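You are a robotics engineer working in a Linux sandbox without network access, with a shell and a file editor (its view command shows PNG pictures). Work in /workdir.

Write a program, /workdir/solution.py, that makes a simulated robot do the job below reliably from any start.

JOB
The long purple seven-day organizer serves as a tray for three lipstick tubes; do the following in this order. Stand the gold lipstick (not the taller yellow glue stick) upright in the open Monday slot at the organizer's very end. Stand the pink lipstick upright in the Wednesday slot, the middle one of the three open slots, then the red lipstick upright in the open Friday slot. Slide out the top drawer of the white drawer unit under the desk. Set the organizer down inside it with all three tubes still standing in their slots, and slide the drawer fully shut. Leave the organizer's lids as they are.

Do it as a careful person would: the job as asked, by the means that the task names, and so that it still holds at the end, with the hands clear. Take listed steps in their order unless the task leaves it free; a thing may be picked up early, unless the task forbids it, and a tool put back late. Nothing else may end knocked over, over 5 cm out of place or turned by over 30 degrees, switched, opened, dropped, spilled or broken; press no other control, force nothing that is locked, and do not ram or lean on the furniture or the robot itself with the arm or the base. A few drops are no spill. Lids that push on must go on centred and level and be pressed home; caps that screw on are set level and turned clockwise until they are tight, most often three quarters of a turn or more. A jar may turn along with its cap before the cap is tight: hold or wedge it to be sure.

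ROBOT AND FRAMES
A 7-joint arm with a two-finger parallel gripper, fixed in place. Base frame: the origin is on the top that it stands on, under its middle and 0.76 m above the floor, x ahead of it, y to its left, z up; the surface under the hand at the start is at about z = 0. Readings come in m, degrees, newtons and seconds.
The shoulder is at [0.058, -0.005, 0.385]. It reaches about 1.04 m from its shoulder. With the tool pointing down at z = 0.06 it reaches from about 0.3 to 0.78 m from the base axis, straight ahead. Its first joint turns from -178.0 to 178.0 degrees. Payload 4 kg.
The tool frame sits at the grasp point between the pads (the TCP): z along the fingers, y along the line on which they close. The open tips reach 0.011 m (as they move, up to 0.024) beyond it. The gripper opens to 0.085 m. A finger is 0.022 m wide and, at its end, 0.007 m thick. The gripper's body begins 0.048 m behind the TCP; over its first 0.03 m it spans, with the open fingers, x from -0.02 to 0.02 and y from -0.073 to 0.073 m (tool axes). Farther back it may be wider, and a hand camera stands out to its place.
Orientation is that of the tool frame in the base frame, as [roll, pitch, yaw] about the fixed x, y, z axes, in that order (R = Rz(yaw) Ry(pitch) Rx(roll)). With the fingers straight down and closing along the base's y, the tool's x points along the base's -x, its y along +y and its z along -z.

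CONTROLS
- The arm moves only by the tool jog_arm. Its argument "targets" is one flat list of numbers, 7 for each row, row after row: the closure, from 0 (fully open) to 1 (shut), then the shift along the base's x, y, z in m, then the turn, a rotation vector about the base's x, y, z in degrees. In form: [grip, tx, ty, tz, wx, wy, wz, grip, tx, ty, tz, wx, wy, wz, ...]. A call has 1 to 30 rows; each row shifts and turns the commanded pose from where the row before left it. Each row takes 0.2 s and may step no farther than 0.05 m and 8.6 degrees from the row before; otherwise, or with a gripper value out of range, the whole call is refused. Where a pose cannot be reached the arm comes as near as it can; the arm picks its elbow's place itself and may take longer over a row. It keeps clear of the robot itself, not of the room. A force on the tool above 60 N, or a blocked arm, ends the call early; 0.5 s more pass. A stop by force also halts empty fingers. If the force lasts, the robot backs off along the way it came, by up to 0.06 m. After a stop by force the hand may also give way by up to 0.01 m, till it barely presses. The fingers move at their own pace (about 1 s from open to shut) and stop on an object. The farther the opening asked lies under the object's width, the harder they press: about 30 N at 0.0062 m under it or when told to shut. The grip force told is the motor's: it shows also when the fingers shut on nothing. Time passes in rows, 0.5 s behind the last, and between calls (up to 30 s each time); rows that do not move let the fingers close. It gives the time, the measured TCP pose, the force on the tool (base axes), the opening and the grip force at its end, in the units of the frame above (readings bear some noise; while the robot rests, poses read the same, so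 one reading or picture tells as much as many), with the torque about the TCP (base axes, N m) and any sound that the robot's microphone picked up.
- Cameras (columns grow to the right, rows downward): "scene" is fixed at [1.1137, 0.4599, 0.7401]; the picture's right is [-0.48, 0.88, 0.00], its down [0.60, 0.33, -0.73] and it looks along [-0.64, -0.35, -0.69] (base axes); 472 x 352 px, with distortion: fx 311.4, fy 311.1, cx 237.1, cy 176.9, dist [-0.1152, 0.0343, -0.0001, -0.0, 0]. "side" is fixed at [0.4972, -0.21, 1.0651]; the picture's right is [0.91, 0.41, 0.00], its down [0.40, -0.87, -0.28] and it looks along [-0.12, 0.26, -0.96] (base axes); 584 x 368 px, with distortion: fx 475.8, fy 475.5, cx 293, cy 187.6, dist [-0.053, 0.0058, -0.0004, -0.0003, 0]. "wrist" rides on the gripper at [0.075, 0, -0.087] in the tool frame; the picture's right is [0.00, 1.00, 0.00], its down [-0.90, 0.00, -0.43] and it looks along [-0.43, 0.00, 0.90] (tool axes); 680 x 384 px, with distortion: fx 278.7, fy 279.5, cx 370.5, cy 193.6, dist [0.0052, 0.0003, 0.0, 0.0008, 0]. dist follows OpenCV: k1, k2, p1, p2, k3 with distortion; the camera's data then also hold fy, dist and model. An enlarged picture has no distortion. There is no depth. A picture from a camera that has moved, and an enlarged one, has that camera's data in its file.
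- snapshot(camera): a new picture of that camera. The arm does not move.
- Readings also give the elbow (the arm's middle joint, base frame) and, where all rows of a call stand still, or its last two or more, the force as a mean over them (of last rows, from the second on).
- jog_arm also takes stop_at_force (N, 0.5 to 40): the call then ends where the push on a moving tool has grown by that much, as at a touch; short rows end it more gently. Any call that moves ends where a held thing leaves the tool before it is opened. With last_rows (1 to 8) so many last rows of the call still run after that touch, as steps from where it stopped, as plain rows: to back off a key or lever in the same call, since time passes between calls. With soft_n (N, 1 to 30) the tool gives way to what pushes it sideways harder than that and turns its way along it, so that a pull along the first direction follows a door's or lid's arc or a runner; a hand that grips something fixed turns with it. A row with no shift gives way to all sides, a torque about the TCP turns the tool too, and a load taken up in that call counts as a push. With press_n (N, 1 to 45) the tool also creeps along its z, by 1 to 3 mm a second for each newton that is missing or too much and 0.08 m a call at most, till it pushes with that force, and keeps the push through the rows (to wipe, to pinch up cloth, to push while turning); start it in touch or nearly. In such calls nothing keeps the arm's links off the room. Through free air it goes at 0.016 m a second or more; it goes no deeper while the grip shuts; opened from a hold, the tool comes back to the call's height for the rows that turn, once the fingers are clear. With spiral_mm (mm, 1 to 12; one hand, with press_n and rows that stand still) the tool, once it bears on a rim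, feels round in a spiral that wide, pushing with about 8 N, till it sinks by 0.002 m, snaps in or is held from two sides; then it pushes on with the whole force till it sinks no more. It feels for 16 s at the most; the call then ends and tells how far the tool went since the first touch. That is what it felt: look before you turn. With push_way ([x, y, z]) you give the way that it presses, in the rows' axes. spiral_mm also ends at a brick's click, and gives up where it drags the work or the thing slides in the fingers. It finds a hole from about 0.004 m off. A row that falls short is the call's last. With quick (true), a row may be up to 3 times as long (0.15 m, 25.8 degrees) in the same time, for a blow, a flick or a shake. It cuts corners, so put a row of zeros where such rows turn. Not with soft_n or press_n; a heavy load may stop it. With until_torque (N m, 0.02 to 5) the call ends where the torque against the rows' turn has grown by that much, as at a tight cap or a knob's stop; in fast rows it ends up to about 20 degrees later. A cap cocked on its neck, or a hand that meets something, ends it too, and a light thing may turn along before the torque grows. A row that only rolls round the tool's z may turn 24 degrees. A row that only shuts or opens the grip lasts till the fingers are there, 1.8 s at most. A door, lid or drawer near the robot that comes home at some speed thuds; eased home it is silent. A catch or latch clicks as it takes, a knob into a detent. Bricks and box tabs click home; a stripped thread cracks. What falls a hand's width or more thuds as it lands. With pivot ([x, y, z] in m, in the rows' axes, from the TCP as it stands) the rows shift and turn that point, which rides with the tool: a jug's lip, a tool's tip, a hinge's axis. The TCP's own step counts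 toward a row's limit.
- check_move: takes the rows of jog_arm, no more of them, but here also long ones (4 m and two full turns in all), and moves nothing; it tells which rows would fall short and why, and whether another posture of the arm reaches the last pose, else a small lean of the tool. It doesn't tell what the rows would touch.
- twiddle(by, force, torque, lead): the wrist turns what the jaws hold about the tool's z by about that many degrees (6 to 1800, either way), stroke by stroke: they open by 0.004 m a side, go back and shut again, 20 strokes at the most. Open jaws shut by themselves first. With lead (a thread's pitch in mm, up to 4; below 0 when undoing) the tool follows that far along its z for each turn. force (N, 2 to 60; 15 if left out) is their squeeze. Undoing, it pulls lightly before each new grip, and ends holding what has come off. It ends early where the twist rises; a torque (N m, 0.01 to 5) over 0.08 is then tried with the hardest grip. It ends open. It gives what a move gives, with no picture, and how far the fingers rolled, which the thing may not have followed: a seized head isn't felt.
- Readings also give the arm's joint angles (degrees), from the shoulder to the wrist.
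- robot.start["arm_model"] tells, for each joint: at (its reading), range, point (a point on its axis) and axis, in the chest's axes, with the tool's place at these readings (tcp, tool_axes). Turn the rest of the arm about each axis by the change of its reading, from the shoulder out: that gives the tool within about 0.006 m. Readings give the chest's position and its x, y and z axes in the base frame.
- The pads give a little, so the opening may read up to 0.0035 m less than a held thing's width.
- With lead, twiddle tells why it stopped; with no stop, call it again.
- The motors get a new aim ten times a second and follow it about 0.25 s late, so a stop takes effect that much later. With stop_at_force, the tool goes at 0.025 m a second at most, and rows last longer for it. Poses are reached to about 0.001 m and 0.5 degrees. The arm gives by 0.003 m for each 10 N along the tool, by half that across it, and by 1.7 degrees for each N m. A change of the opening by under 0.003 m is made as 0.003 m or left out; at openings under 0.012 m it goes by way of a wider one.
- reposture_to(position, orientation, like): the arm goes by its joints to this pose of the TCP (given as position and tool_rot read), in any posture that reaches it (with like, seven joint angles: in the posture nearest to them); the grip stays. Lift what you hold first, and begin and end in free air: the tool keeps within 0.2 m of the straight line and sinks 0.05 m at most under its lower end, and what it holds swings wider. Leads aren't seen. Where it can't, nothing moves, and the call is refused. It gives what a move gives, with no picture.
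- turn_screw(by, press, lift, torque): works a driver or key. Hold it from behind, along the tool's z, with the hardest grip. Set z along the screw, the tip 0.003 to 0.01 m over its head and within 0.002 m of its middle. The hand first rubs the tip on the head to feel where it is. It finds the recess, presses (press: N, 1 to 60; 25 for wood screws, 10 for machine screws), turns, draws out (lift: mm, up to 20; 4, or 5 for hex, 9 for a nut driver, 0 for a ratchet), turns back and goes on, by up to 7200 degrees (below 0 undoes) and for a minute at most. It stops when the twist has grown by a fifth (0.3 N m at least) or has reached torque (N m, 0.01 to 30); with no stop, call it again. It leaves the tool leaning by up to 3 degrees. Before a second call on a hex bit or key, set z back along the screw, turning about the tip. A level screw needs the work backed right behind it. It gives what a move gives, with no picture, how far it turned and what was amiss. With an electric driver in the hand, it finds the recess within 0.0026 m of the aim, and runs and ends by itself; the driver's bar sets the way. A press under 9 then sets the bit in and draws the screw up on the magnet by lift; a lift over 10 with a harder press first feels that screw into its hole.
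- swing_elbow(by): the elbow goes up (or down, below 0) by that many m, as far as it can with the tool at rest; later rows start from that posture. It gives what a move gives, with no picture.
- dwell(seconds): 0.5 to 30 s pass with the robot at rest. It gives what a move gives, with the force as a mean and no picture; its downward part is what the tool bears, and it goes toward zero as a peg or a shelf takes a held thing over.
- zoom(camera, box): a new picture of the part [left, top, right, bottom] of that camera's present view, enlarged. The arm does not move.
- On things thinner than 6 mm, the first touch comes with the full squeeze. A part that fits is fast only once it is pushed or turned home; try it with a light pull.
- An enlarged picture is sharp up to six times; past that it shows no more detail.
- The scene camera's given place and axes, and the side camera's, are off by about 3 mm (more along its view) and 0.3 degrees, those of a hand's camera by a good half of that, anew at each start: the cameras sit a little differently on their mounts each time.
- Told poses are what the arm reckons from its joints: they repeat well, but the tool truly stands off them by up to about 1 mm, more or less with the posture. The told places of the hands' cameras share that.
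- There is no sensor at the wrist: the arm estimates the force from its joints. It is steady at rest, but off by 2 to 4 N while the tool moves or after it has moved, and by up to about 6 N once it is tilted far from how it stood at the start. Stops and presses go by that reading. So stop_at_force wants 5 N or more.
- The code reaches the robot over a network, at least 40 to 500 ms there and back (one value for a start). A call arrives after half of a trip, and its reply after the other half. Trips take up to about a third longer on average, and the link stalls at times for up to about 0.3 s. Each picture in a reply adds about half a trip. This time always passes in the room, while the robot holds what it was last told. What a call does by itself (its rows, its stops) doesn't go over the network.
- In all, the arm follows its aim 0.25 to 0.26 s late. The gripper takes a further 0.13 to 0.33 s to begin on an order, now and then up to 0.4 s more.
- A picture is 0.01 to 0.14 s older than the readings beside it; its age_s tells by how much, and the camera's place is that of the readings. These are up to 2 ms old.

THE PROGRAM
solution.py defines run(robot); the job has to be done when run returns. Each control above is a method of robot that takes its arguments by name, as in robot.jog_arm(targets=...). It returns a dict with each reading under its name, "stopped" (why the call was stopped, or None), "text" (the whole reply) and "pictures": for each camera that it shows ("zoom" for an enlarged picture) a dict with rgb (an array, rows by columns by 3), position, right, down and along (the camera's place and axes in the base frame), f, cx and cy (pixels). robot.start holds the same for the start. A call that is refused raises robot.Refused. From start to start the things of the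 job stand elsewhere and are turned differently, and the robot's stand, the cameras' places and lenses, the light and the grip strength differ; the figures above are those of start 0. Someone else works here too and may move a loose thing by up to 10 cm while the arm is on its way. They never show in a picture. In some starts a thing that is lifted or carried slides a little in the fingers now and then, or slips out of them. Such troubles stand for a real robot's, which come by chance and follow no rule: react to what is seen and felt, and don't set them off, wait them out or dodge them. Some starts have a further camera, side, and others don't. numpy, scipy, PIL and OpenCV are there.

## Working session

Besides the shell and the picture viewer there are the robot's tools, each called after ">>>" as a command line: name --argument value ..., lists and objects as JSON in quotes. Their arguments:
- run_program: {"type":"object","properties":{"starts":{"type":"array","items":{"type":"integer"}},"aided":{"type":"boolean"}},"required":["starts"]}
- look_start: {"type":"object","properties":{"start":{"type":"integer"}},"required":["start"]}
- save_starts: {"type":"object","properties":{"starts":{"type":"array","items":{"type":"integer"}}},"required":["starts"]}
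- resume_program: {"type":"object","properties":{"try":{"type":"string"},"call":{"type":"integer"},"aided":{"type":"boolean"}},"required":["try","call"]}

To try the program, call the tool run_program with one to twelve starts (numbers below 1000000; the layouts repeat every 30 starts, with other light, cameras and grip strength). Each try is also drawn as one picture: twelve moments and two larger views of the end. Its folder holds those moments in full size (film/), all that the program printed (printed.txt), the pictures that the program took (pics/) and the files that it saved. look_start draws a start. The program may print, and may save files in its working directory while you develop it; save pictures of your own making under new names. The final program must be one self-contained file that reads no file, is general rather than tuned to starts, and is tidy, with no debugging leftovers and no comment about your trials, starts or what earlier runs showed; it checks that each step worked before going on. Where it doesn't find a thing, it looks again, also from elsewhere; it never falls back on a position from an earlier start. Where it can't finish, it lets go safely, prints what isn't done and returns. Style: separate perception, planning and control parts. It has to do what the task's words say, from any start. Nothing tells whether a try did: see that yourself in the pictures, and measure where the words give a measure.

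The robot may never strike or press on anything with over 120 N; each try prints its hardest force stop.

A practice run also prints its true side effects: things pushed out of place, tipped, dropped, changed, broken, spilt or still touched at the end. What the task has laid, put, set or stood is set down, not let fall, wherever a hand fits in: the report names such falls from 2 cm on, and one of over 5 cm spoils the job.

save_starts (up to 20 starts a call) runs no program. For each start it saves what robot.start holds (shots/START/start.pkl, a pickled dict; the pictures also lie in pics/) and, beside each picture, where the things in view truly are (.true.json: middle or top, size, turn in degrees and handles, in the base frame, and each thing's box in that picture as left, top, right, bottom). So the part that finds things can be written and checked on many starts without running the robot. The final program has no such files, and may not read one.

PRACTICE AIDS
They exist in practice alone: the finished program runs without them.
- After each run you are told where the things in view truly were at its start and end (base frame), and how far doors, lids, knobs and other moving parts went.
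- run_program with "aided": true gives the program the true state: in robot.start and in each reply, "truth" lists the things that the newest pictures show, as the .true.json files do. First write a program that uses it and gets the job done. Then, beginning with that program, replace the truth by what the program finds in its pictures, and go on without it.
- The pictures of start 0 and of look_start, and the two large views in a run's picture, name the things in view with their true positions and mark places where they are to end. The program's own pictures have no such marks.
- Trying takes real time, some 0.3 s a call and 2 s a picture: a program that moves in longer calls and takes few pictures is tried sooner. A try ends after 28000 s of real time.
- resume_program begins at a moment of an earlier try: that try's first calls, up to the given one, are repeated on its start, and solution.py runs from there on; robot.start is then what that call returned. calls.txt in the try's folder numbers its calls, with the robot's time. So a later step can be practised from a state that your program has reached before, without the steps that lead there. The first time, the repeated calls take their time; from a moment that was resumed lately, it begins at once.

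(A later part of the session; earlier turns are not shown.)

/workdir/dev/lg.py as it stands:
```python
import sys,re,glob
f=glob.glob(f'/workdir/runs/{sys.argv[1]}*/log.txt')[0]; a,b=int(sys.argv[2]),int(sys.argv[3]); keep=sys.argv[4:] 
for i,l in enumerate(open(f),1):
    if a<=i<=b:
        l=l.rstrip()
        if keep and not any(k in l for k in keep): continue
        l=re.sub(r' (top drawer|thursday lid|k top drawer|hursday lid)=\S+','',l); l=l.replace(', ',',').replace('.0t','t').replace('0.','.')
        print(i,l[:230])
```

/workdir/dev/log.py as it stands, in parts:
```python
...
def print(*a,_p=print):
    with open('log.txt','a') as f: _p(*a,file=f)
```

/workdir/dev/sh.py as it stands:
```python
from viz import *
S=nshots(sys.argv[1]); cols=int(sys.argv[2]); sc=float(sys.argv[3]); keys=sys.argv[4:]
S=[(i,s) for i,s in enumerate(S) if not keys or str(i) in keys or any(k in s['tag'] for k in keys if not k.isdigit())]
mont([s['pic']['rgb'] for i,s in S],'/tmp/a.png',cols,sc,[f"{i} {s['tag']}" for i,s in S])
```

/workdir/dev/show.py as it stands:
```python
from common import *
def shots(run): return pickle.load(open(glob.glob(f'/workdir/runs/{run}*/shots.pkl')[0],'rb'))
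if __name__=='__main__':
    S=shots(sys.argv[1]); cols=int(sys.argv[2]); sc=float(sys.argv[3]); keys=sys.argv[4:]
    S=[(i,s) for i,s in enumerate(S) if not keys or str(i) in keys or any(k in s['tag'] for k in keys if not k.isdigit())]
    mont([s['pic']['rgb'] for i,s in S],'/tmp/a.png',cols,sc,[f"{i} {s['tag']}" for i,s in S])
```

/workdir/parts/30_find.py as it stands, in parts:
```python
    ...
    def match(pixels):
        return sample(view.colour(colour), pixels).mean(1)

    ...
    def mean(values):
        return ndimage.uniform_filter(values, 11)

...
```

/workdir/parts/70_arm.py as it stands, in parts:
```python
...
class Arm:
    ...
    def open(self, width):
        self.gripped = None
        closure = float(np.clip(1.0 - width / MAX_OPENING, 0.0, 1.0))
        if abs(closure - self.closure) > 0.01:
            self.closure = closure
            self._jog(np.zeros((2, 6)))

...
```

>>> run_program --starts '[1033,2045,3066,4117,5229,6340,7451,8562]'

```text
start 1033: the program ran to its end; ended at 392 s after 202 calls; force stops 0; side effects: none; picture: runs/020_start1033/film.png
truly, at the start (base frame, m): lipstick middle [0.44, -0.05, 0.033], turned 0.0 degrees; pill organizer Monday cell top [0.485, 0.031, 0.004], turned 2.0 degrees; lipstick middle [0.6, -0.06, 0.033], turned 0.0 degrees; pill organizer Wednesday cell top [0.547, 0.034, 0.004], turned 2.0 degrees; lipstick middle [0.42, 0.04, 0.033], turned 0.0 degrees; pill organizer Friday cell top [0.609, 0.036, 0.004], turned 2.0 degrees; desk top drawer middle [0.715, -0.13, -0.171], slid to 0.0 (shut 0.0, open 0.447); pill organizer middle [0.578, 0.035, 0.01], turned 2.0 degrees; lipstick cap middle [0.42, 0.04, 0.052], turned 0.0 degrees; pill organizer monday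 lid middle [0.484, 0.065, 0.039], turned to 125.0 degrees (shut 0.0, open 125.0)
truly, at the end (base frame, m): desk top drawer middle [0.715, -0.13, -0.171], slid to 0.0 (shut 0.0, open 0.447); pill organizer middle [0.615, -0.031, -0.196], turned 0.0 degrees; pill organizer wednesday lid middle [0.584, 0.003, -0.167], turned to 125.0 degrees (shut 0.0, open 125.0); pill organizer monday lid middle [0.522, 0.002, -0.167], turned to 125.0 degrees (shut 0.0, open 125.0); pill organizer friday lid middle [0.646, 0.003, -0.167], turned to 125.0 degrees (shut 0.0, open 125.0); lipstick cap middle [0.584, -0.03, -0.151], turned 88.0 degrees; lipstick cap middle [0.523, -0.029, -0.151], turned 103.0 degrees; lipstick cap middle [0.646, -0.029, -0.151], turned 88.0 degrees; eraser middle [0.82, 0.01, 0.006], turned -150.0 degrees; crumpled paper middle [0.869, 0.076, 0.023], turned 40.0 degrees; pill organizer tuesday lid middle [0.553, -0.034, -0.184], turned to -0.0 degrees (shut 0.0, open 125.0); pill organizer thursday lid middle [0.615, -0.034, -0.184], turned to -0.0 degrees (shut 0.0, open 125.0); pill organizer saturday lid middle [0.677, -0.034, -0.184], turned to -0.0 degrees (shut 0.0, open 125.0); pill organizer sunday lid middle [0.708, -0.033, -0.184], turned to -0.0 degrees (shut 0.0, open 125.0); blank coaster middle [0.67, -0.14, 0.003], turned 0.0 degrees; seal embosser lever middle [0.53, -0.168, 0.046], turned to -0.0 degrees (shut 0.0, open 7.0)
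truly, parts that move: desk top drawer slides from 0 (shut) to 447 (open) mm: 0 at the start, 0 to 300 on the way, 0 at the end; pill organizer monday lid turns from 0 (shut) to 125 (open) degrees: 125 at the start, 125 to 125 on the way, 125 at the end; pill organizer wednesday lid turns from 0 (shut) to 125 (open) degrees: 125 at the start, 125 to 125 on the way, 125 at the end; pill organizer friday lid turns from 0 (shut) to 125 (open) degrees: 125 at the start, 125 to 125 on the way, 125 at the end; pill organizer tuesday lid turns from 0 (shut) to 125 (open) degrees: -0 at the start, -0 to -0 on the way, -0 at the end; pill organizer thursday lid turns from 0 (shut) to 125 (open) degrees: -0 at the start, -0 to -0 on the way, -0 at the end; badge press lever turns from 0 (shut) to 21 (open) degrees: -0 at the start, -0 to -0 on the way, -0 at the end; seal embosser lever turns from 0 (shut) to 7 (open) degrees: -0 at the start, -0 to -0 on the way, -0 at the end
The job is done.

start 2045: the program ran to its end; ended at 433 s after 202 calls; force stops 0; side effects: none; picture: runs/020_start2045/film.png
truly, at the start (base frame, m): lipstick middle [0.49, -0.05, 0.033], turned 0.0 degrees; pill organizer Monday cell top [0.522, 0.064, 0.004], turned -5.0 degrees; lipstick middle [0.65, -0.06, 0.033], turned 0.0 degrees; pill organizer Wednesday cell top [0.584, 0.058, 0.004], turned -5.0 degrees; lipstick middle [0.47, 0.04, 0.033], turned 0.0 degrees; pill organizer Friday cell top [0.646, 0.052, 0.004], turned -5.0 degrees; desk top drawer middle [0.765, -0.13, -0.171], slid to 0.0 (shut 0.0, open 0.447); pill organizer middle [0.615, 0.055, 0.01], turned -5.0 degrees; lipstick cap middle [0.49, -0.05, 0.052], turned 0.0 degrees; badge press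 lever middle [0.43, -0.207, 0.117], turned to -0.0 degrees (shut 0.0, open 21.0); lipstick cap middle [0.47, 0.04, 0.052], turned 0.0 degrees; lipstick cap middle [0.65, -0.06, 0.052], turned 0.0 degrees; seal embosser lever middle [0.58, -0.168, 0.046], turned to -0.0 degrees (shut 0.0, open 7.0); pill organizer monday lid middle [0.526, 0.098, 0.039], turned to 125.0 degrees (shut 0.0, open 125.0); pill organizer tuesday lid middle [0.553, 0.058, 0.022], turned to -0.0 degrees (shut 0.0, open 125.0); pill organizer wednesday lid middle [0.587, 0.092, 0.039], turned to 125.0 degrees (shut 0.0, open 125.0)
truly, at the end (base frame, m): lipstick middle [0.573, -0.032, -0.169], turned 80.0 degrees; lipstick middle [0.635, -0.031, -0.169], turned 95.0 degrees; desk top drawer middle [0.765, -0.13, -0.171], slid to 0.0 (shut 0.0, open 0.447); pill organizer middle [0.666, -0.033, -0.196], turned 0.0 degrees; pill organizer wednesday lid middle [0.635, 0.001, -0.167], turned to 125.0 degrees (shut 0.0, open 125.0); pill organizer monday lid middle [0.573, 0.001, -0.167], turned to 125.0 degrees (shut 0.0, open 125.0); pill organizer friday lid middle [0.697, 0.001, -0.167], turned to 125.0 degrees (shut 0.0, open 125.0); lipstick cap middle [0.635, -0.031, -0.151], turned 95.0 degrees; lipstick cap middle [0.573, -0.032, -0.151], turned 80.0 degrees; lipstick cap middle [0.698, -0.033, -0.151], turned 96.0 degrees; eraser middle [0.87, 0.01, 0.006], turned -150.0 degrees; crumpled paper middle [0.919, 0.076, 0.023], turned 40.0 degrees; pill organizer tuesday lid middle [0.604, -0.036, -0.184], turned to -0.0 degrees (shut 0.0, open 125.0); pill organizer thursday lid middle [0.666, -0.036, -0.184], turned to -0.0 degrees (shut 0.0, open 125.0); pill organizer saturday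 lid middle [0.728, -0.036, -0.184], turned to -0.0 degrees (shut 0.0, open 125.0); pill organizer sunday lid middle [0.759, -0.036, -0.184], turned to -0.0 degrees (shut 0.0, open 125.0)
truly, parts that move: desk top drawer slides from 0 (shut) to 447 (open) mm: 0 at the start, 0 to 300.5 on the way, 0 at the end; badge press lever turns from 0 (shut) to 21 (open) degrees: -0 at the start, -0 to -0 on the way, -0 at the end; seal embosser lever turns from 0 (shut) to 7 (open) degrees: -0 at the start, -0 to -0 on the way, -0 at the end; pill organizer monday lid turns from 0 (shut) to 125 (open) degrees: 125 at the start, 125 to 125 on the way, 125 at the end; pill organizer tuesday lid turns from 0 (shut) to 125 (open) degrees: -0 at the start, -0 to -0 on the way, -0 at the end; pill organizer wednesday lid turns from 0 (shut) to 125 (open) degrees: 125 at the start, 125 to 125 on the way, 125 at the end; pill organizer friday lid turns from 0 (shut) to 125 (open) degrees: 125 at the start, 125 to 125 on the way, 125 at the end; pill organizer thursday lid turns from 0 (shut) to 125 (open) degrees: -0 at the start, -0 to -0 on the way, -0 at the end
The job is done.

start 3066: the program ran to its end; ended at 400 s after 203 calls; force stops 0; side effects: none; picture: runs/020_start3066/film.png
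truly, at the start (base frame, m): lipstick middle [0.49, -0.05, 0.033], turned 0.0 degrees; pill organizer Monday cell top [0.763, 0.122, 0.004], turned -108.0 degrees; lipstick middle [0.65, -0.06, 0.033], turned 0.0 degrees; pill organizer Wednesday cell top [0.744, 0.063, 0.004], turned -108.0 degrees; lipstick middle [0.47, 0.04, 0.033], turned 0.0 degrees; pill organizer Friday cell top [0.726, 0.003, 0.004], turned -108.0 degrees; desk top drawer middle [0.765, -0.13, -0.171], slid to 0.0 (shut 0.0, open 0.447); pill organizer middle [0.735, 0.033, 0.01], turned -108.0 degrees; lipstick cap middle [0.49, -0.05, 0.052], turned 0.0 degrees; lipstick cap middle [0.47, 0.04, 0.052], turned 0.0 degrees; lipstick cap middle [0.65, -0.06, 0.052], turned 0.0 degrees; badge press lever middle [0.43, -0.207, 0.117], turned to -0.0 degrees (shut 0.0, open 21.0); seal embosser lever middle [0.58, -0.168, 0.046], turned to -0.0 degrees (shut 0.0, open 7.0); pill organizer sunday lid middle [0.704, -0.055, 0.022], turned to -0.0 degrees (shut 0.0, open 125.0); pill organizer saturday lid middle [0.713, -0.025, 0.022], turned to -0.0 degrees (shut 0.0, open 125.0); pill organizer friday lid middle [0.758, -0.007, 0.039], turned to 125.0 degrees (shut 0.0, open 125.0)
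truly, at the end (base frame, m): desk top drawer middle [0.765, -0.13, -0.171], slid to 0.0 (shut 0.0, open 0.447); pill organizer middle [0.667, -0.031, -0.196], turned 180.0 degrees; lipstick cap middle [0.632, -0.031, -0.151], turned -88.0 degrees; lipstick cap middle [0.698, -0.033, -0.151], turned -87.0 degrees; eraser middle [0.87, 0.01, 0.006], turned -150.0 degrees; pill organizer saturday lid middle [0.605, -0.028, -0.184], turned to -0.0 degrees (shut 0.0, open 125.0); crumpled paper middle [0.919, 0.076, 0.023], turned 40.0 degrees; pill organizer thursday lid middle [0.667, -0.028, -0.184], turned to -0.0 degrees (shut 0.0, open 125.0); pill organizer sunday lid middle [0.574, -0.028, -0.184], turned to -0.0 degrees (shut 0.0, open 125.0); lipstick cap middle [0.761, -0.033, -0.151], turned -73.0 degrees; pill organizer tuesday lid middle [0.729, -0.028, -0.184], turned to -0.0 degrees (shut 0.0, open 125.0); pill organizer friday lid middle [0.636, -0.065, -0.167], turned to 125.0 degrees (shut 0.0, open 125.0); pill organizer wednesday lid middle [0.698, -0.065, -0.167], turned to 125.0 degrees (shut 0.0, open 125.0); pill organizer monday lid middle [0.76, -0.066, -0.167], turned to 125.0 degrees (shut 0.0, open 125.0); blank coaster middle [0.72, -0.14, 0.003], turned 0.0 degrees; seal embosser lever middle [0.58, -0.168, 0.046], turned to -0.0 degrees (shut 0.0, open 7.0)
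truly, parts that move: desk top drawer slides from 0 (shut) to 447 (open) mm: 0 at the start, 0 to 299.9 on the way, 0 at the end; badge press lever turns from 0 (shut) to 21 (open) degrees: -0 at the start, -0 to -0 on the way, -0 at the end; seal embosser lever turns from 0 (shut) to 7 (open) degrees: -0 at the start, -0 to -0 on the way, -0 at the end; pill organizer sunday lid turns from 0 (shut) to 125 (open) degrees: -0 at the start, -0 to -0 on the way, -0 at the end; pill organizer saturday lid turns from 0 (shut) to 125 (open) degrees: -0 at the start, -0 to -0 on the way, -0 at the end; pill organizer friday lid turns from 0 (shut) to 125 (open) degrees: 125 at the start, 125 to 125 on the way, 125 at the end; pill organizer tuesday lid turns from 0 (shut) to 125 (open) degrees: -0 at the start, -0 to -0 on the way, -0 at the end; pill organizer wednesday lid turns from 0 (shut) to 125 (open) degrees: 125 at the start, 125 to 125 on the way, 125 at the end
The job is done.

start 4117: the program ran to its end; ended at 335 s after 202 calls; force stops 0; side effects: none; picture: runs/020_start4117/film.png
truly, at the start (base frame, m): lipstick middle [0.44, -0.05, 0.033], turned 0.0 degrees; pill organizer Monday cell top [0.528, 0.06, 0.004], turned -16.0 degrees; lipstick middle [0.6, -0.06, 0.033], turned 0.0 degrees; pill organizer Wednesday cell top [0.587, 0.043, 0.004], turned -16.0 degrees; lipstick middle [0.42, 0.04, 0.033], turned 0.0 degrees; pill organizer Friday cell top [0.647, 0.025, 0.004], turned -16.0 degrees; desk top drawer middle [0.715, -0.13, -0.171], slid to 0.0 (shut 0.0, open 0.447); pill organizer middle [0.617, 0.034, 0.01], turned -16.0 degrees; badge press lever middle [0.38, -0.207, 0.117], turned to -0.0 degrees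 (shut 0.0, open 21.0); seal embosser lever middle [0.53, -0.168, 0.046], turned to -0.0 degrees (shut 0.0, open 7.0); seal embosser middle [0.53, -0.19, 0.02], turned 180.0 degrees; heat press start button middle [0.575, -0.338, 0.017], slid to -0.0 (shut 0.0, open 0.002); lipstick cap middle [0.6, -0.06, 0.052], turned 0.0 degrees; badge press middle [0.38, -0.25, 0.07], turned 180.0 degrees; lipstick cap middle [0.44, -0.05, 0.052], turned 0.0 degrees; blank coaster middle [0.67, -0.14, 0.003], turned 0.0 degrees
truly, at the end (base frame, m): lipstick middle [0.586, -0.029, -0.169], turned 91.0 degrees; desk top drawer middle [0.715, -0.13, -0.171], slid to 0.0 (shut 0.0, open 0.447); pill organizer middle [0.615, -0.03, -0.196], turned 0.0 degrees; pill organizer wednesday lid middle [0.584, 0.004, -0.167], turned to 125.0 degrees (shut 0.0, open 125.0); pill organizer monday lid middle [0.522, 0.004, -0.167], turned to 125.0 degrees (shut 0.0, open 125.0); pill organizer friday lid middle [0.646, 0.004, -0.167], turned to 125.0 degrees (shut 0.0, open 125.0); lipstick cap middle [0.586, -0.029, -0.151], turned 91.0 degrees; lipstick cap middle [0.523, -0.028, -0.151], turned 46.0 degrees; lipstick cap middle [0.646, -0.03, -0.151], turned 91.0 degrees; eraser middle [0.82, 0.01, 0.006], turned -150.0 degrees; crumpled paper middle [0.869, 0.076, 0.023], turned 40.0 degrees; pill organizer tuesday lid middle [0.553, -0.033, -0.184], turned to -0.0 degrees (shut 0.0, open 125.0); pill organizer thursday lid middle [0.615, -0.033, -0.184], turned to -0.0 degrees (shut 0.0, open 125.0); pill organizer saturday lid middle [0.677, -0.033, -0.184], turned to -0.0 degrees (shut 0.0, open 125.0); pill organizer sunday lid middle [0.708, -0.032, -0.184], turned to -0.0 degrees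 (shut 0.0, open 125.0); blank coaster middle [0.67, -0.14, 0.003], turned 0.0 degrees
truly, parts that move: desk top drawer slides from 0 (shut) to 447 (open) mm: 0 at the start, 0 to 300.4 on the way, 0 at the end; badge press lever turns from 0 (shut) to 21 (open) degrees: -0 at the start, -0 to -0 on the way, -0 at the end; seal embosser lever turns from 0 (shut) to 7 (open) degrees: -0 at the start, -0 to -0 on the way, -0 at the end; heat press start button slides from 0 (shut) to 2 (open) mm: -0 at the start, -0 to -0 on the way, -0 at the end; heat press platen turns from 0 (shut) to 80 (open) degrees: -0 at the start, -0 to -0 on the way, -0 at the end; pill organizer monday lid turns from 0 (shut) to 125 (open) degrees: 125 at the start, 125 to 125 on the way, 125 at the end; pill organizer wednesday lid turns from 0 (shut) to 125 (open) degrees: 125 at the start, 125 to 125 on the way, 125 at the end; pill organizer tuesday lid turns from 0 (shut) to 125 (open) degrees: -0 at the start, -0 to -0 on the way, -0 at the end
The job is done.

start 5229: the program ran to its end; ended at 410 s after 201 calls; force stops 0; side effects: none; picture: runs/020_start5229/film.png
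truly, at the start (base frame, m): lipstick middle [0.44, -0.05, 0.033], turned 0.0 degrees; pill organizer Monday cell top [0.684, 0.069, 0.004], turned -168.0 degrees; lipstick middle [0.6, -0.06, 0.033], turned 0.0 degrees; pill organizer Wednesday cell top [0.623, 0.056, 0.004], turned -168.0 degrees; lipstick middle [0.42, 0.04, 0.033], turned 0.0 degrees; pill organizer Friday cell top [0.563, 0.044, 0.004], turned -168.0 degrees; desk top drawer middle [0.715, -0.13, -0.171], slid to 0.0 (shut 0.0, open 0.447); pill organizer middle [0.593, 0.05, 0.01], turned -168.0 degrees
truly, at the end (base frame, m): lipstick middle [0.648, -0.032, -0.169], turned -87.0 degrees; desk top drawer middle [0.715, -0.13, -0.171], slid to 0.0 (shut 0.0, open 0.447); pill organizer middle [0.617, -0.03, -0.196], turned -180.0 degrees; lipstick cap middle [0.582, -0.032, -0.151], turned -87.0 degrees; lipstick cap middle [0.648, -0.032, -0.151], turned -87.0 degrees; eraser middle [0.82, 0.01, 0.006], turned -150.0 degrees; crumpled paper middle [0.869, 0.076, 0.023], turned 40.0 degrees; pill organizer saturday lid middle [0.555, -0.027, -0.184], turned to -0.0 degrees (shut 0.0, open 125.0); pill organizer thursday lid middle [0.617, -0.027, -0.184], turned to -0.0 degrees (shut 0.0, open 125.0); pill organizer sunday lid middle [0.524, -0.028, -0.184], turned to -0.0 degrees (shut 0.0, open 125.0); lipstick cap middle [0.711, -0.032, -0.151], turned -87.0 degrees; pill organizer tuesday lid middle [0.679, -0.027, -0.184], turned to -0.0 degrees (shut 0.0, open 125.0); pill organizer friday lid middle [0.586, -0.064, -0.167], turned to 125.0 degrees (shut 0.0, open 125.0); pill organizer wednesday lid middle [0.648, -0.064, -0.167], turned to 125.0 degrees (shut 0.0, open 125.0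); pill organizer monday lid middle [0.71, -0.064, -0.167], turned to 125.0 degrees (shut 0.0, open 125.0); blank coaster middle [0.67, -0.14, 0.003], turned 0.0 degrees
truly, parts that move: desk top drawer slides from 0 (shut) to 447 (open) mm: 0 at the start, 0 to 299.4 on the way, 0 at the end; pill organizer friday lid turns from 0 (shut) to 125 (open) degrees: 125 at the start, 125 to 125 on the way, 125 at the end; pill organizer saturday lid turns from 0 (shut) to 125 (open) degrees: -0 at the start, -0 to -0 on the way, -0 at the end; pill organizer sunday lid turns from 0 (shut) to 125 (open) degrees: -0 at the start, -0 to -0 on the way, -0 at the end; pill organizer thursday lid turns from 0 (shut) to 125 (open) degrees: -0 at the start, -0 to -0 on the way, -0 at the end; pill organizer wednesday lid turns from 0 (shut) to 125 (open) degrees: 125 at the start, 125 to 125 on the way, 125 at the end; pill organizer tuesday lid turns from 0 (shut) to 125 (open) degrees: -0 at the start, -0 to -0 on the way, -0 at the end; badge press lever turns from 0 (shut) to 21 (open) degrees: -0 at the start, -0 to -0 on the way, -0 at the end
The job is done.

start 6340: the program ran to its end; ended at 334 s after 201 calls; force stops 0; side effects: none; picture: runs/020_start6340/film.png
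truly, at the start (base frame, m): lipstick middle [0.39, -0.05, 0.033], turned 0.0 degrees; pill organizer Monday cell top [0.71, 0.099, 0.004], turned -168.0 degrees; lipstick middle [0.55, -0.06, 0.033], turned 0.0 degrees; pill organizer Wednesday cell top [0.649, 0.086, 0.004], turned -168.0 degrees; lipstick middle [0.37, 0.04, 0.033], turned 0.0 degrees; pill organizer Friday cell top [0.589, 0.074, 0.004], turned -168.0 degrees; desk top drawer middle [0.665, -0.13, -0.171], slid to 0.0 (shut 0.0, open 0.447); pill organizer middle [0.619, 0.08, 0.01], turned -168.0 degrees; lipstick cap middle [0.37, 0.04, 0.052], turned 0.0 degrees; pill organizer sunday lid middle [0.527, 0.064, 0.022], turned to -0.0 degrees (shut 0.0, open 125.0); pill organizer saturday lid middle [0.558, 0.07, 0.022], turned to -0.0 degrees (shut 0.0, open 125.0); pill organizer friday lid middle [0.596, 0.04, 0.039], turned to 125.0 degrees (shut 0.0, open 125.0); lipstick cap middle [0.39, -0.05, 0.052], turned 0.0 degrees; pill organizer thursday lid middle [0.618, 0.083, 0.022], turned to -0.0 degrees (shut 0.0, open 125.0); lipstick cap middle [0.55, -0.06, 0.052], turned 0.0 degrees; pill organizer wednesday lid middle [0.656, 0.053, 0.039], turned to 125.0 degrees (shut 0.0, open 125.0)
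truly, at the end (base frame, m): lipstick middle [0.657, -0.031, -0.169], turned -132.0 degrees; lipstick middle [0.534, -0.03, -0.169], turned -87.0 degrees; desk top drawer middle [0.665, -0.13, -0.171], slid to 0.0 (shut 0.0, open 0.447); pill organizer middle [0.564, -0.031, -0.196], turned -180.0 degrees; lipstick cap middle [0.534, -0.03, -0.151], turned -87.0 degrees; lipstick cap middle [0.596, -0.032, -0.151], turned -86.0 degrees; eraser middle [0.77, 0.01, 0.006], turned -150.0 degrees; pill organizer saturday lid middle [0.502, -0.028, -0.184], turned to -0.0 degrees (shut 0.0, open 125.0); crumpled paper middle [0.819, 0.076, 0.023], turned 40.0 degrees; pill organizer thursday lid middle [0.564, -0.028, -0.184], turned to -0.0 degrees (shut 0.0, open 125.0); pill organizer sunday lid middle [0.471, -0.028, -0.184], turned to -0.0 degrees (shut 0.0, open 125.0); lipstick cap middle [0.657, -0.031, -0.151], turned -132.0 degrees; pill organizer tuesday lid middle [0.626, -0.027, -0.184], turned to -0.0 degrees (shut 0.0, open 125.0); pill organizer friday lid middle [0.533, -0.065, -0.167], turned to 125.0 degrees (shut 0.0, open 125.0); pill organizer wednesday lid middle [0.595, -0.064, -0.167], turned to 125.0 degrees (shut 0.0, open 125.0); pill organizer monday lid middle [0.657, -0.064, -0.167], turned to 125.0 degrees (shut 0.0, open 125.0)
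truly, parts that move: desk top drawer slides from 0 (shut) to 447 (open) mm: 0 at the start, 0 to 299.9 on the way, 0 at the end; pill organizer sunday lid turns from 0 (shut) to 125 (open) degrees: -0 at the start, -0 to -0 on the way, -0 at the end; pill organizer saturday lid turns from 0 (shut) to 125 (open) degrees: -0 at the start, -0 to -0 on the way, -0 at the end; pill organizer friday lid turns from 0 (shut) to 125 (open) degrees: 125 at the start, 125 to 125 on the way, 125 at the end; pill organizer thursday lid turns from 0 (shut) to 125 (open) degrees: -0 at the start, -0 to -0 on the way, -0 at the end; pill organizer wednesday lid turns from 0 (shut) to 125 (open) degrees: 125 at the start, 125 to 125 on the way, 125 at the end; pill organizer tuesday lid turns from 0 (shut) to 125 (open) degrees: -0 at the start, -0 to -0 on the way, -0 at the end; seal embosser lever turns from 0 (shut) to 7 (open) degrees: -0 at the start, -0 to -0 on the way, -0 at the end
The job is done.

start 7451: the program ran to its end; ended at 383 s after 204 calls; force stops 0; side effects: none; picture: runs/020_start7451/film.png
truly, at the start (base frame, m): lipstick middle [0.44, -0.05, 0.033], turned 0.0 degrees; pill organizer Monday cell top [0.546, 0.04, 0.004], turned -15.0 degrees; lipstick middle [0.6, -0.06, 0.033], turned 0.0 degrees; pill organizer Wednesday cell top [0.606, 0.023, 0.004], turned -15.0 degrees; lipstick middle [0.42, 0.04, 0.033], turned 0.0 degrees; pill organizer Friday cell top [0.666, 0.007, 0.004], turned -15.0 degrees; desk top drawer middle [0.715, -0.13, -0.171], slid to 0.0 (shut 0.0, open 0.447); pill organizer middle [0.636, 0.015, 0.01], turned -15.0 degrees; lipstick cap middle [0.42, 0.04, 0.052], turned 0.0 degrees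; pill organizer monday lid middle [0.555, 0.072, 0.039], turned to 125.0 degrees (shut 0.0, open 125.0); pill organizer wednesday lid middle [0.615, 0.056, 0.039], turned to 125.0 degrees (shut 0.0, open 125.0); pill organizer tuesday lid middle [0.575, 0.028, 0.022], turned to -0.0 degrees (shut 0.0, open 125.0); lipstick cap middle [0.44, -0.05, 0.052], turned 0.0 degrees; pill organizer friday lid middle [0.675, 0.04, 0.039], turned to 125.0 degrees (shut 0.0, open 125.0); pill organizer thursday lid middle [0.635, 0.012, 0.022], turned to -0.0 degrees (shut 0.0, open 125.0); lipstick cap middle [0.6, -0.06, 0.052], turned 0.0 degrees
truly, at the end (base frame, m): lipstick middle [0.527, -0.031, -0.169], turned 91.0 degrees; lipstick middle [0.589, -0.032, -0.169], turned 91.0 degrees; lipstick middle [0.65, -0.032, -0.169], turned 90.0 degrees; desk top drawer middle [0.715, -0.13, -0.171], slid to 0.0 (shut 0.0, open 0.447); pill organizer middle [0.618, -0.032, -0.196], turned 0.0 degrees; pill organizer wednesday lid middle [0.586, 0.002, -0.167], turned to 125.0 degrees (shut 0.0, open 125.0); pill organizer monday lid middle [0.524, 0.001, -0.167], turned to 125.0 degrees (shut 0.0, open 125.0); pill organizer friday lid middle [0.648, 0.002, -0.167], turned to 125.0 degrees (shut 0.0, open 125.0); lipstick cap middle [0.589, -0.032, -0.151], turned 91.0 degrees; lipstick cap middle [0.527, -0.031, -0.151], turned 91.0 degrees; lipstick cap middle [0.65, -0.032, -0.151], turned 90.0 degrees; eraser middle [0.82, 0.01, 0.006], turned -150.0 degrees; crumpled paper middle [0.869, 0.076, 0.023], turned 40.0 degrees; pill organizer tuesday lid middle [0.556, -0.036, -0.184], turned to -0.0 degrees (shut 0.0, open 125.0); pill organizer thursday lid middle [0.618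, -0.035, -0.184], turned to -0.0 degrees (shut 0.0, open 125.0); pill organizer saturday lid middle [0.68, -0.035, -0.184], turned to -0.0 degrees (shut 0.0, open 125.0)
truly, parts that move: desk top drawer slides from 0 (shut) to 447 (open) mm: 0 at the start, 0 to 303 on the way, 0 at the end; pill organizer monday lid turns from 0 (shut) to 125 (open) degrees: 125 at the start, 125 to 125 on the way, 125 at the end; pill organizer wednesday lid turns from 0 (shut) to 125 (open) degrees: 125 at the start, 125 to 125 on the way, 125 at the end; pill organizer tuesday lid turns from 0 (shut) to 125 (open) degrees: -0 at the start, -0 to -0 on the way, -0 at the end; pill organizer friday lid turns from 0 (shut) to 125 (open) degrees: 125 at the start, 125 to 125 on the way, 125 at the end; pill organizer thursday lid turns from 0 (shut) to 125 (open) degrees: -0 at the start, -0 to -0 on the way, -0 at the end; badge press lever turns from 0 (shut) to 21 (open) degrees: -0 at the start, -0 to -0 on the way, -0 at the end; seal embosser lever turns from 0 (shut) to 7 (open) degrees: -0 at the start, -0 to -0 on the way, -0 at the end
The job is done.

start 8562: the program ran to its end; ended at 335 s after 203 calls; force stops 0; side effects: none; picture: runs/020_start8562/film.png
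truly, at the start (base frame, m): lipstick middle [0.39, -0.05, 0.033], turned 0.0 degrees; pill organizer Monday cell top [0.535, 0.102, 0.004], turned -28.0 degrees; lipstick middle [0.55, -0.06, 0.033], turned 0.0 degrees; pill organizer Wednesday cell top [0.59, 0.073, 0.004], turned -28.0 degrees; lipstick middle [0.37, 0.04, 0.033], turned 0.0 degrees; pill organizer Friday cell top [0.644, 0.045, 0.004], turned -28.0 degrees; desk top drawer middle [0.665, -0.13, -0.171], slid to 0.0 (shut 0.0, open 0.447); pill organizer middle [0.617, 0.059, 0.01], turned -28.0 degrees; lipstick cap middle [0.55, -0.06, 0.052], turned 0.0 degrees; badge press lever middle [0.33, -0.207, 0.117], turned to -0.0 degrees (shut 0.0, open 21.0); seal embosser lever middle [0.48, -0.168, 0.046], turned to -0.0 degrees (shut 0.0, open 7.0); lipstick cap middle [0.39, -0.05, 0.052], turned 0.0 degrees; seal embosser middle [0.48, -0.19, 0.02], turned 180.0 degrees; lipstick cap middle [0.37, 0.04, 0.052], turned 0.0 degrees; blank coaster middle [0.62, -0.14, 0.003], turned 0.0 degrees; pill organizer thursday lid middle [0.616, 0.056, 0.022], turned to -0.0 degrees (shut 0.0, open 125.0)
truly, at the end (base frame, m): desk top drawer middle [0.665, -0.13, -0.171], slid to 0.0 (shut 0.0, open 0.447); pill organizer middle [0.566, -0.032, -0.196], turned 0.0 degrees; pill organizer wednesday lid middle [0.535, 0.002, -0.167], turned to 125.0 degrees (shut 0.0, open 125.0); pill organizer monday lid middle [0.473, 0.001, -0.167], turned to 125.0 degrees (shut 0.0, open 125.0); pill organizer friday lid middle [0.597, 0.002, -0.167], turned to 125.0 degrees (shut 0.0, open 125.0); lipstick cap middle [0.537, -0.033, -0.151], turned 103.0 degrees; lipstick cap middle [0.474, -0.032, -0.151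], turned 89.0 degrees; lipstick cap middle [0.599, -0.031, -0.151], turned 88.0 degrees; eraser middle [0.77, 0.01, 0.006], turned -150.0 degrees; crumpled paper middle [0.819, 0.076, 0.023], turned 40.0 degrees; pill organizer tuesday lid middle [0.504, -0.035, -0.184], turned to -0.0 degrees (shut 0.0, open 125.0); pill organizer thursday lid middle [0.566, -0.035, -0.184], turned to -0.0 degrees (shut 0.0, open 125.0); pill organizer saturday lid middle [0.628, -0.034, -0.184], turned to -0.0 degrees (shut 0.0, open 125.0); pill organizer sunday lid middle [0.659, -0.034, -0.184], turned to -0.0 degrees (shut 0.0, open 125.0); blank coaster middle [0.62, -0.14, 0.003], turned 0.0 degrees; seal embosser lever middle [0.48, -0.168, 0.046], turned to -0.0 degrees (shut 0.0, open 7.0)
truly, parts that move: desk top drawer slides from 0 (shut) to 447 (open) mm: 0 at the start, 0 to 301.2 on the way, 0 at the end; badge press lever turns from 0 (shut) to 21 (open) degrees: -0 at the start, -0 to -0 on the way, -0 at the end; seal embosser lever turns from 0 (shut) to 7 (open) degrees: -0 at the start, -0 to -0 on the way, -0 at the end; pill organizer thursday lid turns from 0 (shut) to 125 (open) degrees: -0 at the start, -0 to -0 on the way, -0 at the end; pill organizer monday lid turns from 0 (shut) to 125 (open) degrees: 125 at the start, 125 to 125 on the way, 125 at the end; pill organizer wednesday lid turns from 0 (shut) to 125 (open) degrees: 125 at the start, 125 to 125 on the way, 125 at the end; pill organizer tuesday lid turns from 0 (shut) to 125 (open) degrees: -0 at the start, -0 to -0 on the way, -0 at the end; pill organizer friday lid turns from 0 (shut) to 125 (open) degrees: 125 at the start, 125 to 125 on the way, 125 at the end
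The job is done.
```

```bash
cd /workdir && cat > dev/ev.py <<'E'
import sys,re,glob,numpy as np
for f in sorted(glob.glob(f'/workdir/runs/{sys.argv[1]}*/log.txt')):
    L=open(f).read().split('\n'); out=[]; last=None; tool=None; hs=[]
    for i,l in enumerate(L,1):
        m=re.search(r'find_tray +\(\[(.*?)\] y(\S+)',l)
        if m:
            p=np.array(eval(m.group(1)))
            if last is not None and np.linalg.norm(p-last)>6 and p[2]>-50: out.append(f'{i}:tray moved {np.linalg.norm(p-last):.0f}')
            last=p
        m=re.match(r'\d+ \S* ?\d+ \[(.*?)\]',l)
        if m: tool=np.array(eval(m.group(1)))*1e3
        m=re.search(r"held_tube \['(\w+)'\] \(\[(.*?)\] y\S+ t(\S+)\)",l)
        if m: hs.append(f"{m.group(1)[0]}{tool[2]-eval(m.group(2))[2]:.0f}/{float(m.group(3)):.0f}")
        m=re.search(r"held_tray +\(\[(.*?)\] y\S+ t(\S+)\)",l)
        if m: hs.append(f"T{tool[2]-eval(m.group(1))[2]:.0f}/{float(m.group(2)):.0f}")
        if '##' in l or 'unreach' in l or re.search(r'(find_tray|find_tube|follow_tube|drawer_travel|handle).*None',l): out.append(f'{i}:'+l.strip()[:60])
        if 'lid_angle' in l and '0.0000' not in l: out.append(l.strip())
    print(f.split('/')[-2],' '.join(hs),out)
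E
python3 dev/ev.py 020
```

```text
020_start1033 g60/0 g60/2 g60/2 p58/0 p58/3 p58/0 r59/2 r58/2 r59/2 T24/0 T23/0 ['13:tray moved 8', '257:## The job is done.']
020_start2045 g59/2 g59/0 g58/2 p60/0 p59/1 p59/1 r58/0 r58/0 r58/0 T24/1 T24/0 ['257:## The job is done.']
020_start3066 g59/0 g59/0 g58/0 p60/0 p58/0 p60/0 r58/0 r57/2 r58/0 T24/0 T24/0 ['13:tray moved 8', '258:## The job is done.']
020_start4117 g58/2 g59/1 g58/1 p58/0 p59/3 p58/0 r59/0 r59/0 r58/0 T25/0 T25/0 ['257:## The job is done.']
020_start5229 g58/1 g58/1 g58/2 p59/0 p59/1 p58/1 r59/0 r58/0 r57/2 T25/0 T24/0 ['13:tray moved 12', '256:## The job is done.']
020_start6340 g58/0 g59/0 g58/0 p58/1 p60/2 p59/0 r58/1 r58/1 r59/1 T24/0 T24/0 ['13:tray moved 7', '256:## The job is done.']
020_start7451 g58/0 g58/2 g58/2 p59/0 p59/3 p59/0 r58/0 r58/0 r58/0 T23/0 T22/0 ['13:tray moved 11', '42:tray moved 6', '175:drawer_travel  None 0.2s', '260:## The job is done.']
020_start8562 g58/0 g58/0 g58/0 p58/0 p59/4 p58/0 r58/0 r58/0 r58/0 T25/0 T25/0 ['258:## The job is done.']
```

View /workdir/runs/020_start3066/film.png

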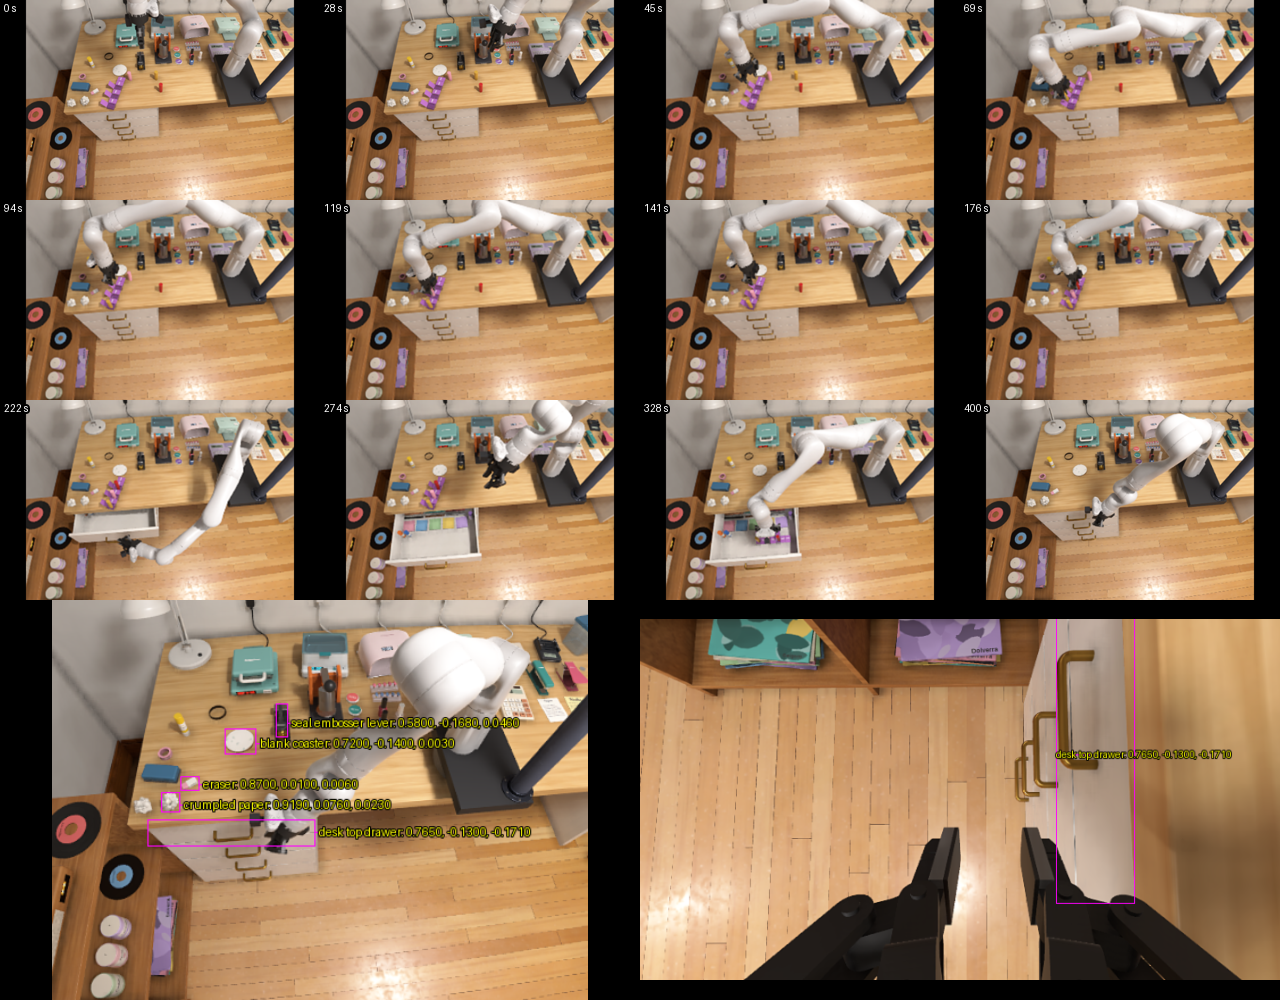

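```bash
cd /workdir && python3 dev/lg.py 020_start7451 1 48 find_ camera_off | cut -c1-160; python3 dev/lg.py 020_start7451 168 182 | cut -c1-200
```

```text
2     find_tray  ([639.7,23.8,-4.5] y-16.0 t.0) .2s
13     find_tray  ([637.9,13.3,-7.1] y-15.0 t.0) .2s
14     find_desk_edge  ([635.1,155.7,.0] y2.0 t.0) .3s
15     find_tube ['gold'] ([441.6,-51.0,-.0] y.0 t.0) .9s
16     find_tube ['pink'] ([601.3,-6.2,-.0] y.0 t.0) 1.1s
17     find_tube ['red'] ([422.3,39.4,-.0] y.0 t.0) 1.8s
18     find_clutter  n=8202 .1s
22     find_tray  ([635.9,12.8,-6.1] y-15.3 t.0) .3s
25     find_tray  ([635.3,15.8,-5.8] y-15.2 t.0) .5s
26     camera_offset  [-.002,.0004,.0059] .0s
42     find_tray  ([637.1,15.0,.0] y-15.3 t.0) .3s
46     find_tray  ([636.8,15.0,.3] y-15.2 t.0) .3s
168 240 slide_drawer<open_drawer 3 [.5871,.4012,-.0677] [179,-20,0] F [-1,1,-1] w .0251 26 [62,81,37,70,-45,27,-19]
169 242 slide_drawer<open_drawer 2 [.5873,.3999,-.0678] [179,-20,0] F [-1,1,0] w .0459 0 [62,81,37,70,-45,27,-18]
170 244 slide_drawer<open_drawer 6 [.5866,.3954,-.029] [180,-20,0] F [1,1,0] w .0459 0 [61,76,36,75,-44,26,-16]
171 246 slide_drawer<open_drawer 6 [.5863,.4271,.0523] [-180,-20,0] F [0,0,-2] w .0459 0 [65,70,41,72,-40,36,-22]
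172 248 read_drawer<slide_drawer 5 [.5739,.5232,.0513] [180,-30,0] F [0,0,0] w .0459 0 [76,79,52,61,-39,38,-38]
173 249 read_drawer<slide_drawer 2 [.5748,.523,.0266] [180,-30,0] F [0,0,1] w .0459 0 [75,81,51,60,-39,37,-39]
174   PIC 29
175     drawer_travel  None .2s
176 251 read_drawer<slide_drawer 4 [.5744,.4437,.026] [-179,-30,0] F [1,0,0] w .0459 0 [72,74,42,79,-41,21,-27]
177   PIC 30
178     drawer_travel  .3038 .2s
179 254 find_spot 7 [.575,.2774,.0275] [180,-30,0] F [0,3,0] w .0459 0 [50,61,19,104,-34,-7,-10]
180   PIC 31
181     bareness  1.0000 .0s
182     bareness  1.0000 .0s
```

```bash
cd /workdir && grep -h camera_offset runs/*/log.txt | sed 's/.*\[\(.*\)\].*/\1/' | sort -u | python3 -c "
import sys,numpy as np
A=np.array([eval(l) for l in sys.stdin])*1e3
print(len(A),A.mean(0).round(2),A.std(0).round(2),np.sort(np.linalg.norm(A,axis=1)).round(1))"; cd dev; python3 sh.py 020_start7451 2 1 29 30
```

```text
28 [-0.68 -0.02  0.8 ] [1.08 0.95 2.09] [0.2 1.  1.  1.1 1.4 1.8 1.8 1.8 1.9 1.9 1.9 1.9 2.  2.  2.  2.  2.1 2.2
 2.3 2.4 2.8 3.4 3.7 3.7 3.8 4.  5.4 6.2]
```

View /tmp/a.png

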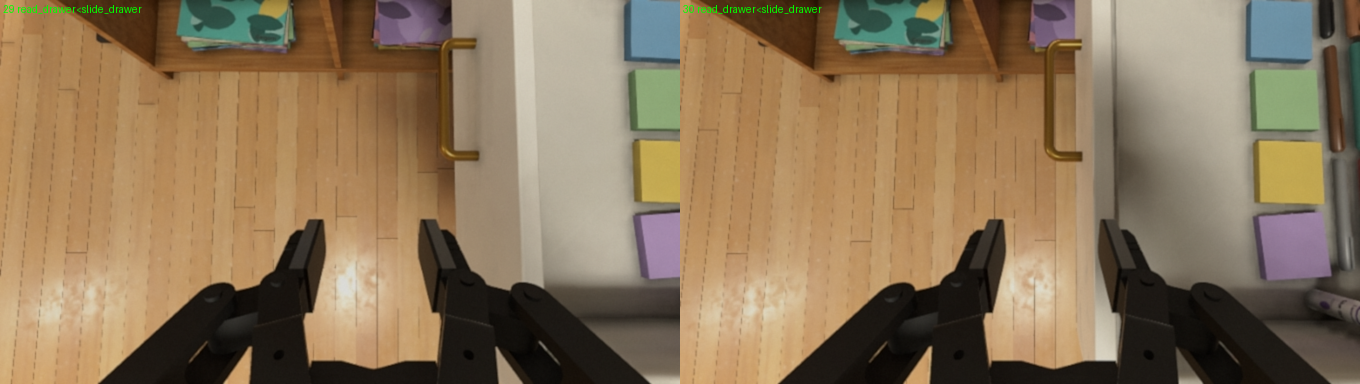

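```bash
cd /workdir/dev && cat viz.py | head -60; ls; ls ../runs | wc -l; ls ../runs/*/shots.pkl | wc -l
```

```text
from show import *
load_parts(globals())
def mkview(sh):
    p=sh['pic']; hand=(Pose(sh['p'],sh['R']),sh['width']) if np.linalg.norm(p['position']-sh['p'])<0.15 else None
    return View(p,hand)
def draw(v,items,scale=2,crop=None,fingers=False):
    im=cv2.resize(v.rgb.astype(np.uint8),None,fx=scale,fy=scale,interpolation=cv2.INTER_CUBIC)
    if fingers:
        cs,_=cv2.findContours(cv2.resize(v.fingers.astype(np.uint8),None,fx=scale,fy=scale,interpolation=cv2.INTER_NEAREST),cv2.RETR_LIST,cv2.CHAIN_APPROX_NONE); cv2.drawContours(im,cs,-1,(0,255,255),1)
    for shape,pose,col in items:
        P,N=outline(v,shape,pose,2.0)
        for u in (v.project(pose.apply(P))+0.5)*scale-0.5:
            if 0<=u[0]<im.shape[1]-1 and 0<=u[1]<im.shape[0]-1: im[int(round(u[1])),int(round(u[0]))]=col
    if crop is not None:
        c=(v.project(crop[0])*scale).astype(int); w,h=crop[1:]
        x=int(np.clip(c[0]-w//2,0,max(0,im.shape[1]-w))); y=int(np.clip(c[1]-h//2,0,max(0,im.shape[0]-h))); im=im[y:y+h,x:x+w]
    return np.ascontiguousarray(im)
def true_org(sh):
    for t in sh['truth']:
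        if t['name']=='pill organizer': return level_pose(*t['centre'][:2],t['centre'][2]-0.01,t['yaw'])
def true_tubes(sh): return [np.array(t['centre'])-[0,0,0.033] for t in sh['truth'] if t['name']=='lipstick']
RUNS=[os.path.basename(r) for r in sorted(glob.glob('/workdir/runs/00[78]_*'))]
def shots(run): return pickle.load(open(f'/workdir/runs/{run}/shots.pkl','rb'))
OFF={'007_start1':[-1,.7,3.6],'007_start21':[-3.3,-.7,.7],'007_start4':[-1.2,-2.2,-.7],'008_start0':[1,-.4,1.7],'008_start15':[0,-.1,3.1],'008_start17':[.6,-.1,0],'008_start2':[-2.1,2.2,1.8],'008_start22':[.2,.1,.1],'008_start24':[.2,-.9,2.3],'008_start3':[.7,.7,-2.5],'008_start8':[-1.2,-1,.6]}
def calview(run,sh):
    p=dict(sh['pic'])
    if np.linalg.norm(p['position']-sh['p'])<0.15: p['position']=p['position']-sh['R']@np.array(OFF.get(run,[0,0,0]))*1e-3
    return mkview(dict(sh,pic=p))
def cost(views,shape,pose,col):
    c=[]
    for v in views:
        P,N=outline(v,shape,pose); o,w=find_edges(v,col,v.project(pose.apply(P)),N,3,v.fingers)
        c+=list(np.minimum(np.abs(o[w>0]),2.5)**2)
    return np.mean(c) if c else 0
def nshots(run):
    S=pickle.load(open(glob.glob(f'/workdir/runs/{run}*/shots.pkl')[0],'rb'))
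    for s in S:
        if 'png' in s['pic']: s['pic']['rgb']=cv2.imdecode(s['pic'].pop('png'),1)
    return S
def nview(sh):
    p=dict(sh['pic']); p['position']=p['position']-sh['R']@sh['off']
    return View(p,(Pose(sh['p'],sh['R']),sh['width']))
c1.py
c2.py
common.py
e1.py
e2.py
e3.py
e4.py
ed.py
ev.py
f1.py
fault.py
h1.py
lg.py
log.py
m1.py
m2.py
m3.py
p1.py
s1.py
sh.py
show.py
starts.py
sv.py
t1.py
t10.py
t11.py
t12.py
t13.py
t14.py
t15.py
t16.py
t2.py
t3.py
t4.py
t5.py
t6.py
t7.py
t8.py
t9.py
viz.py
wrap.py
63
50
```

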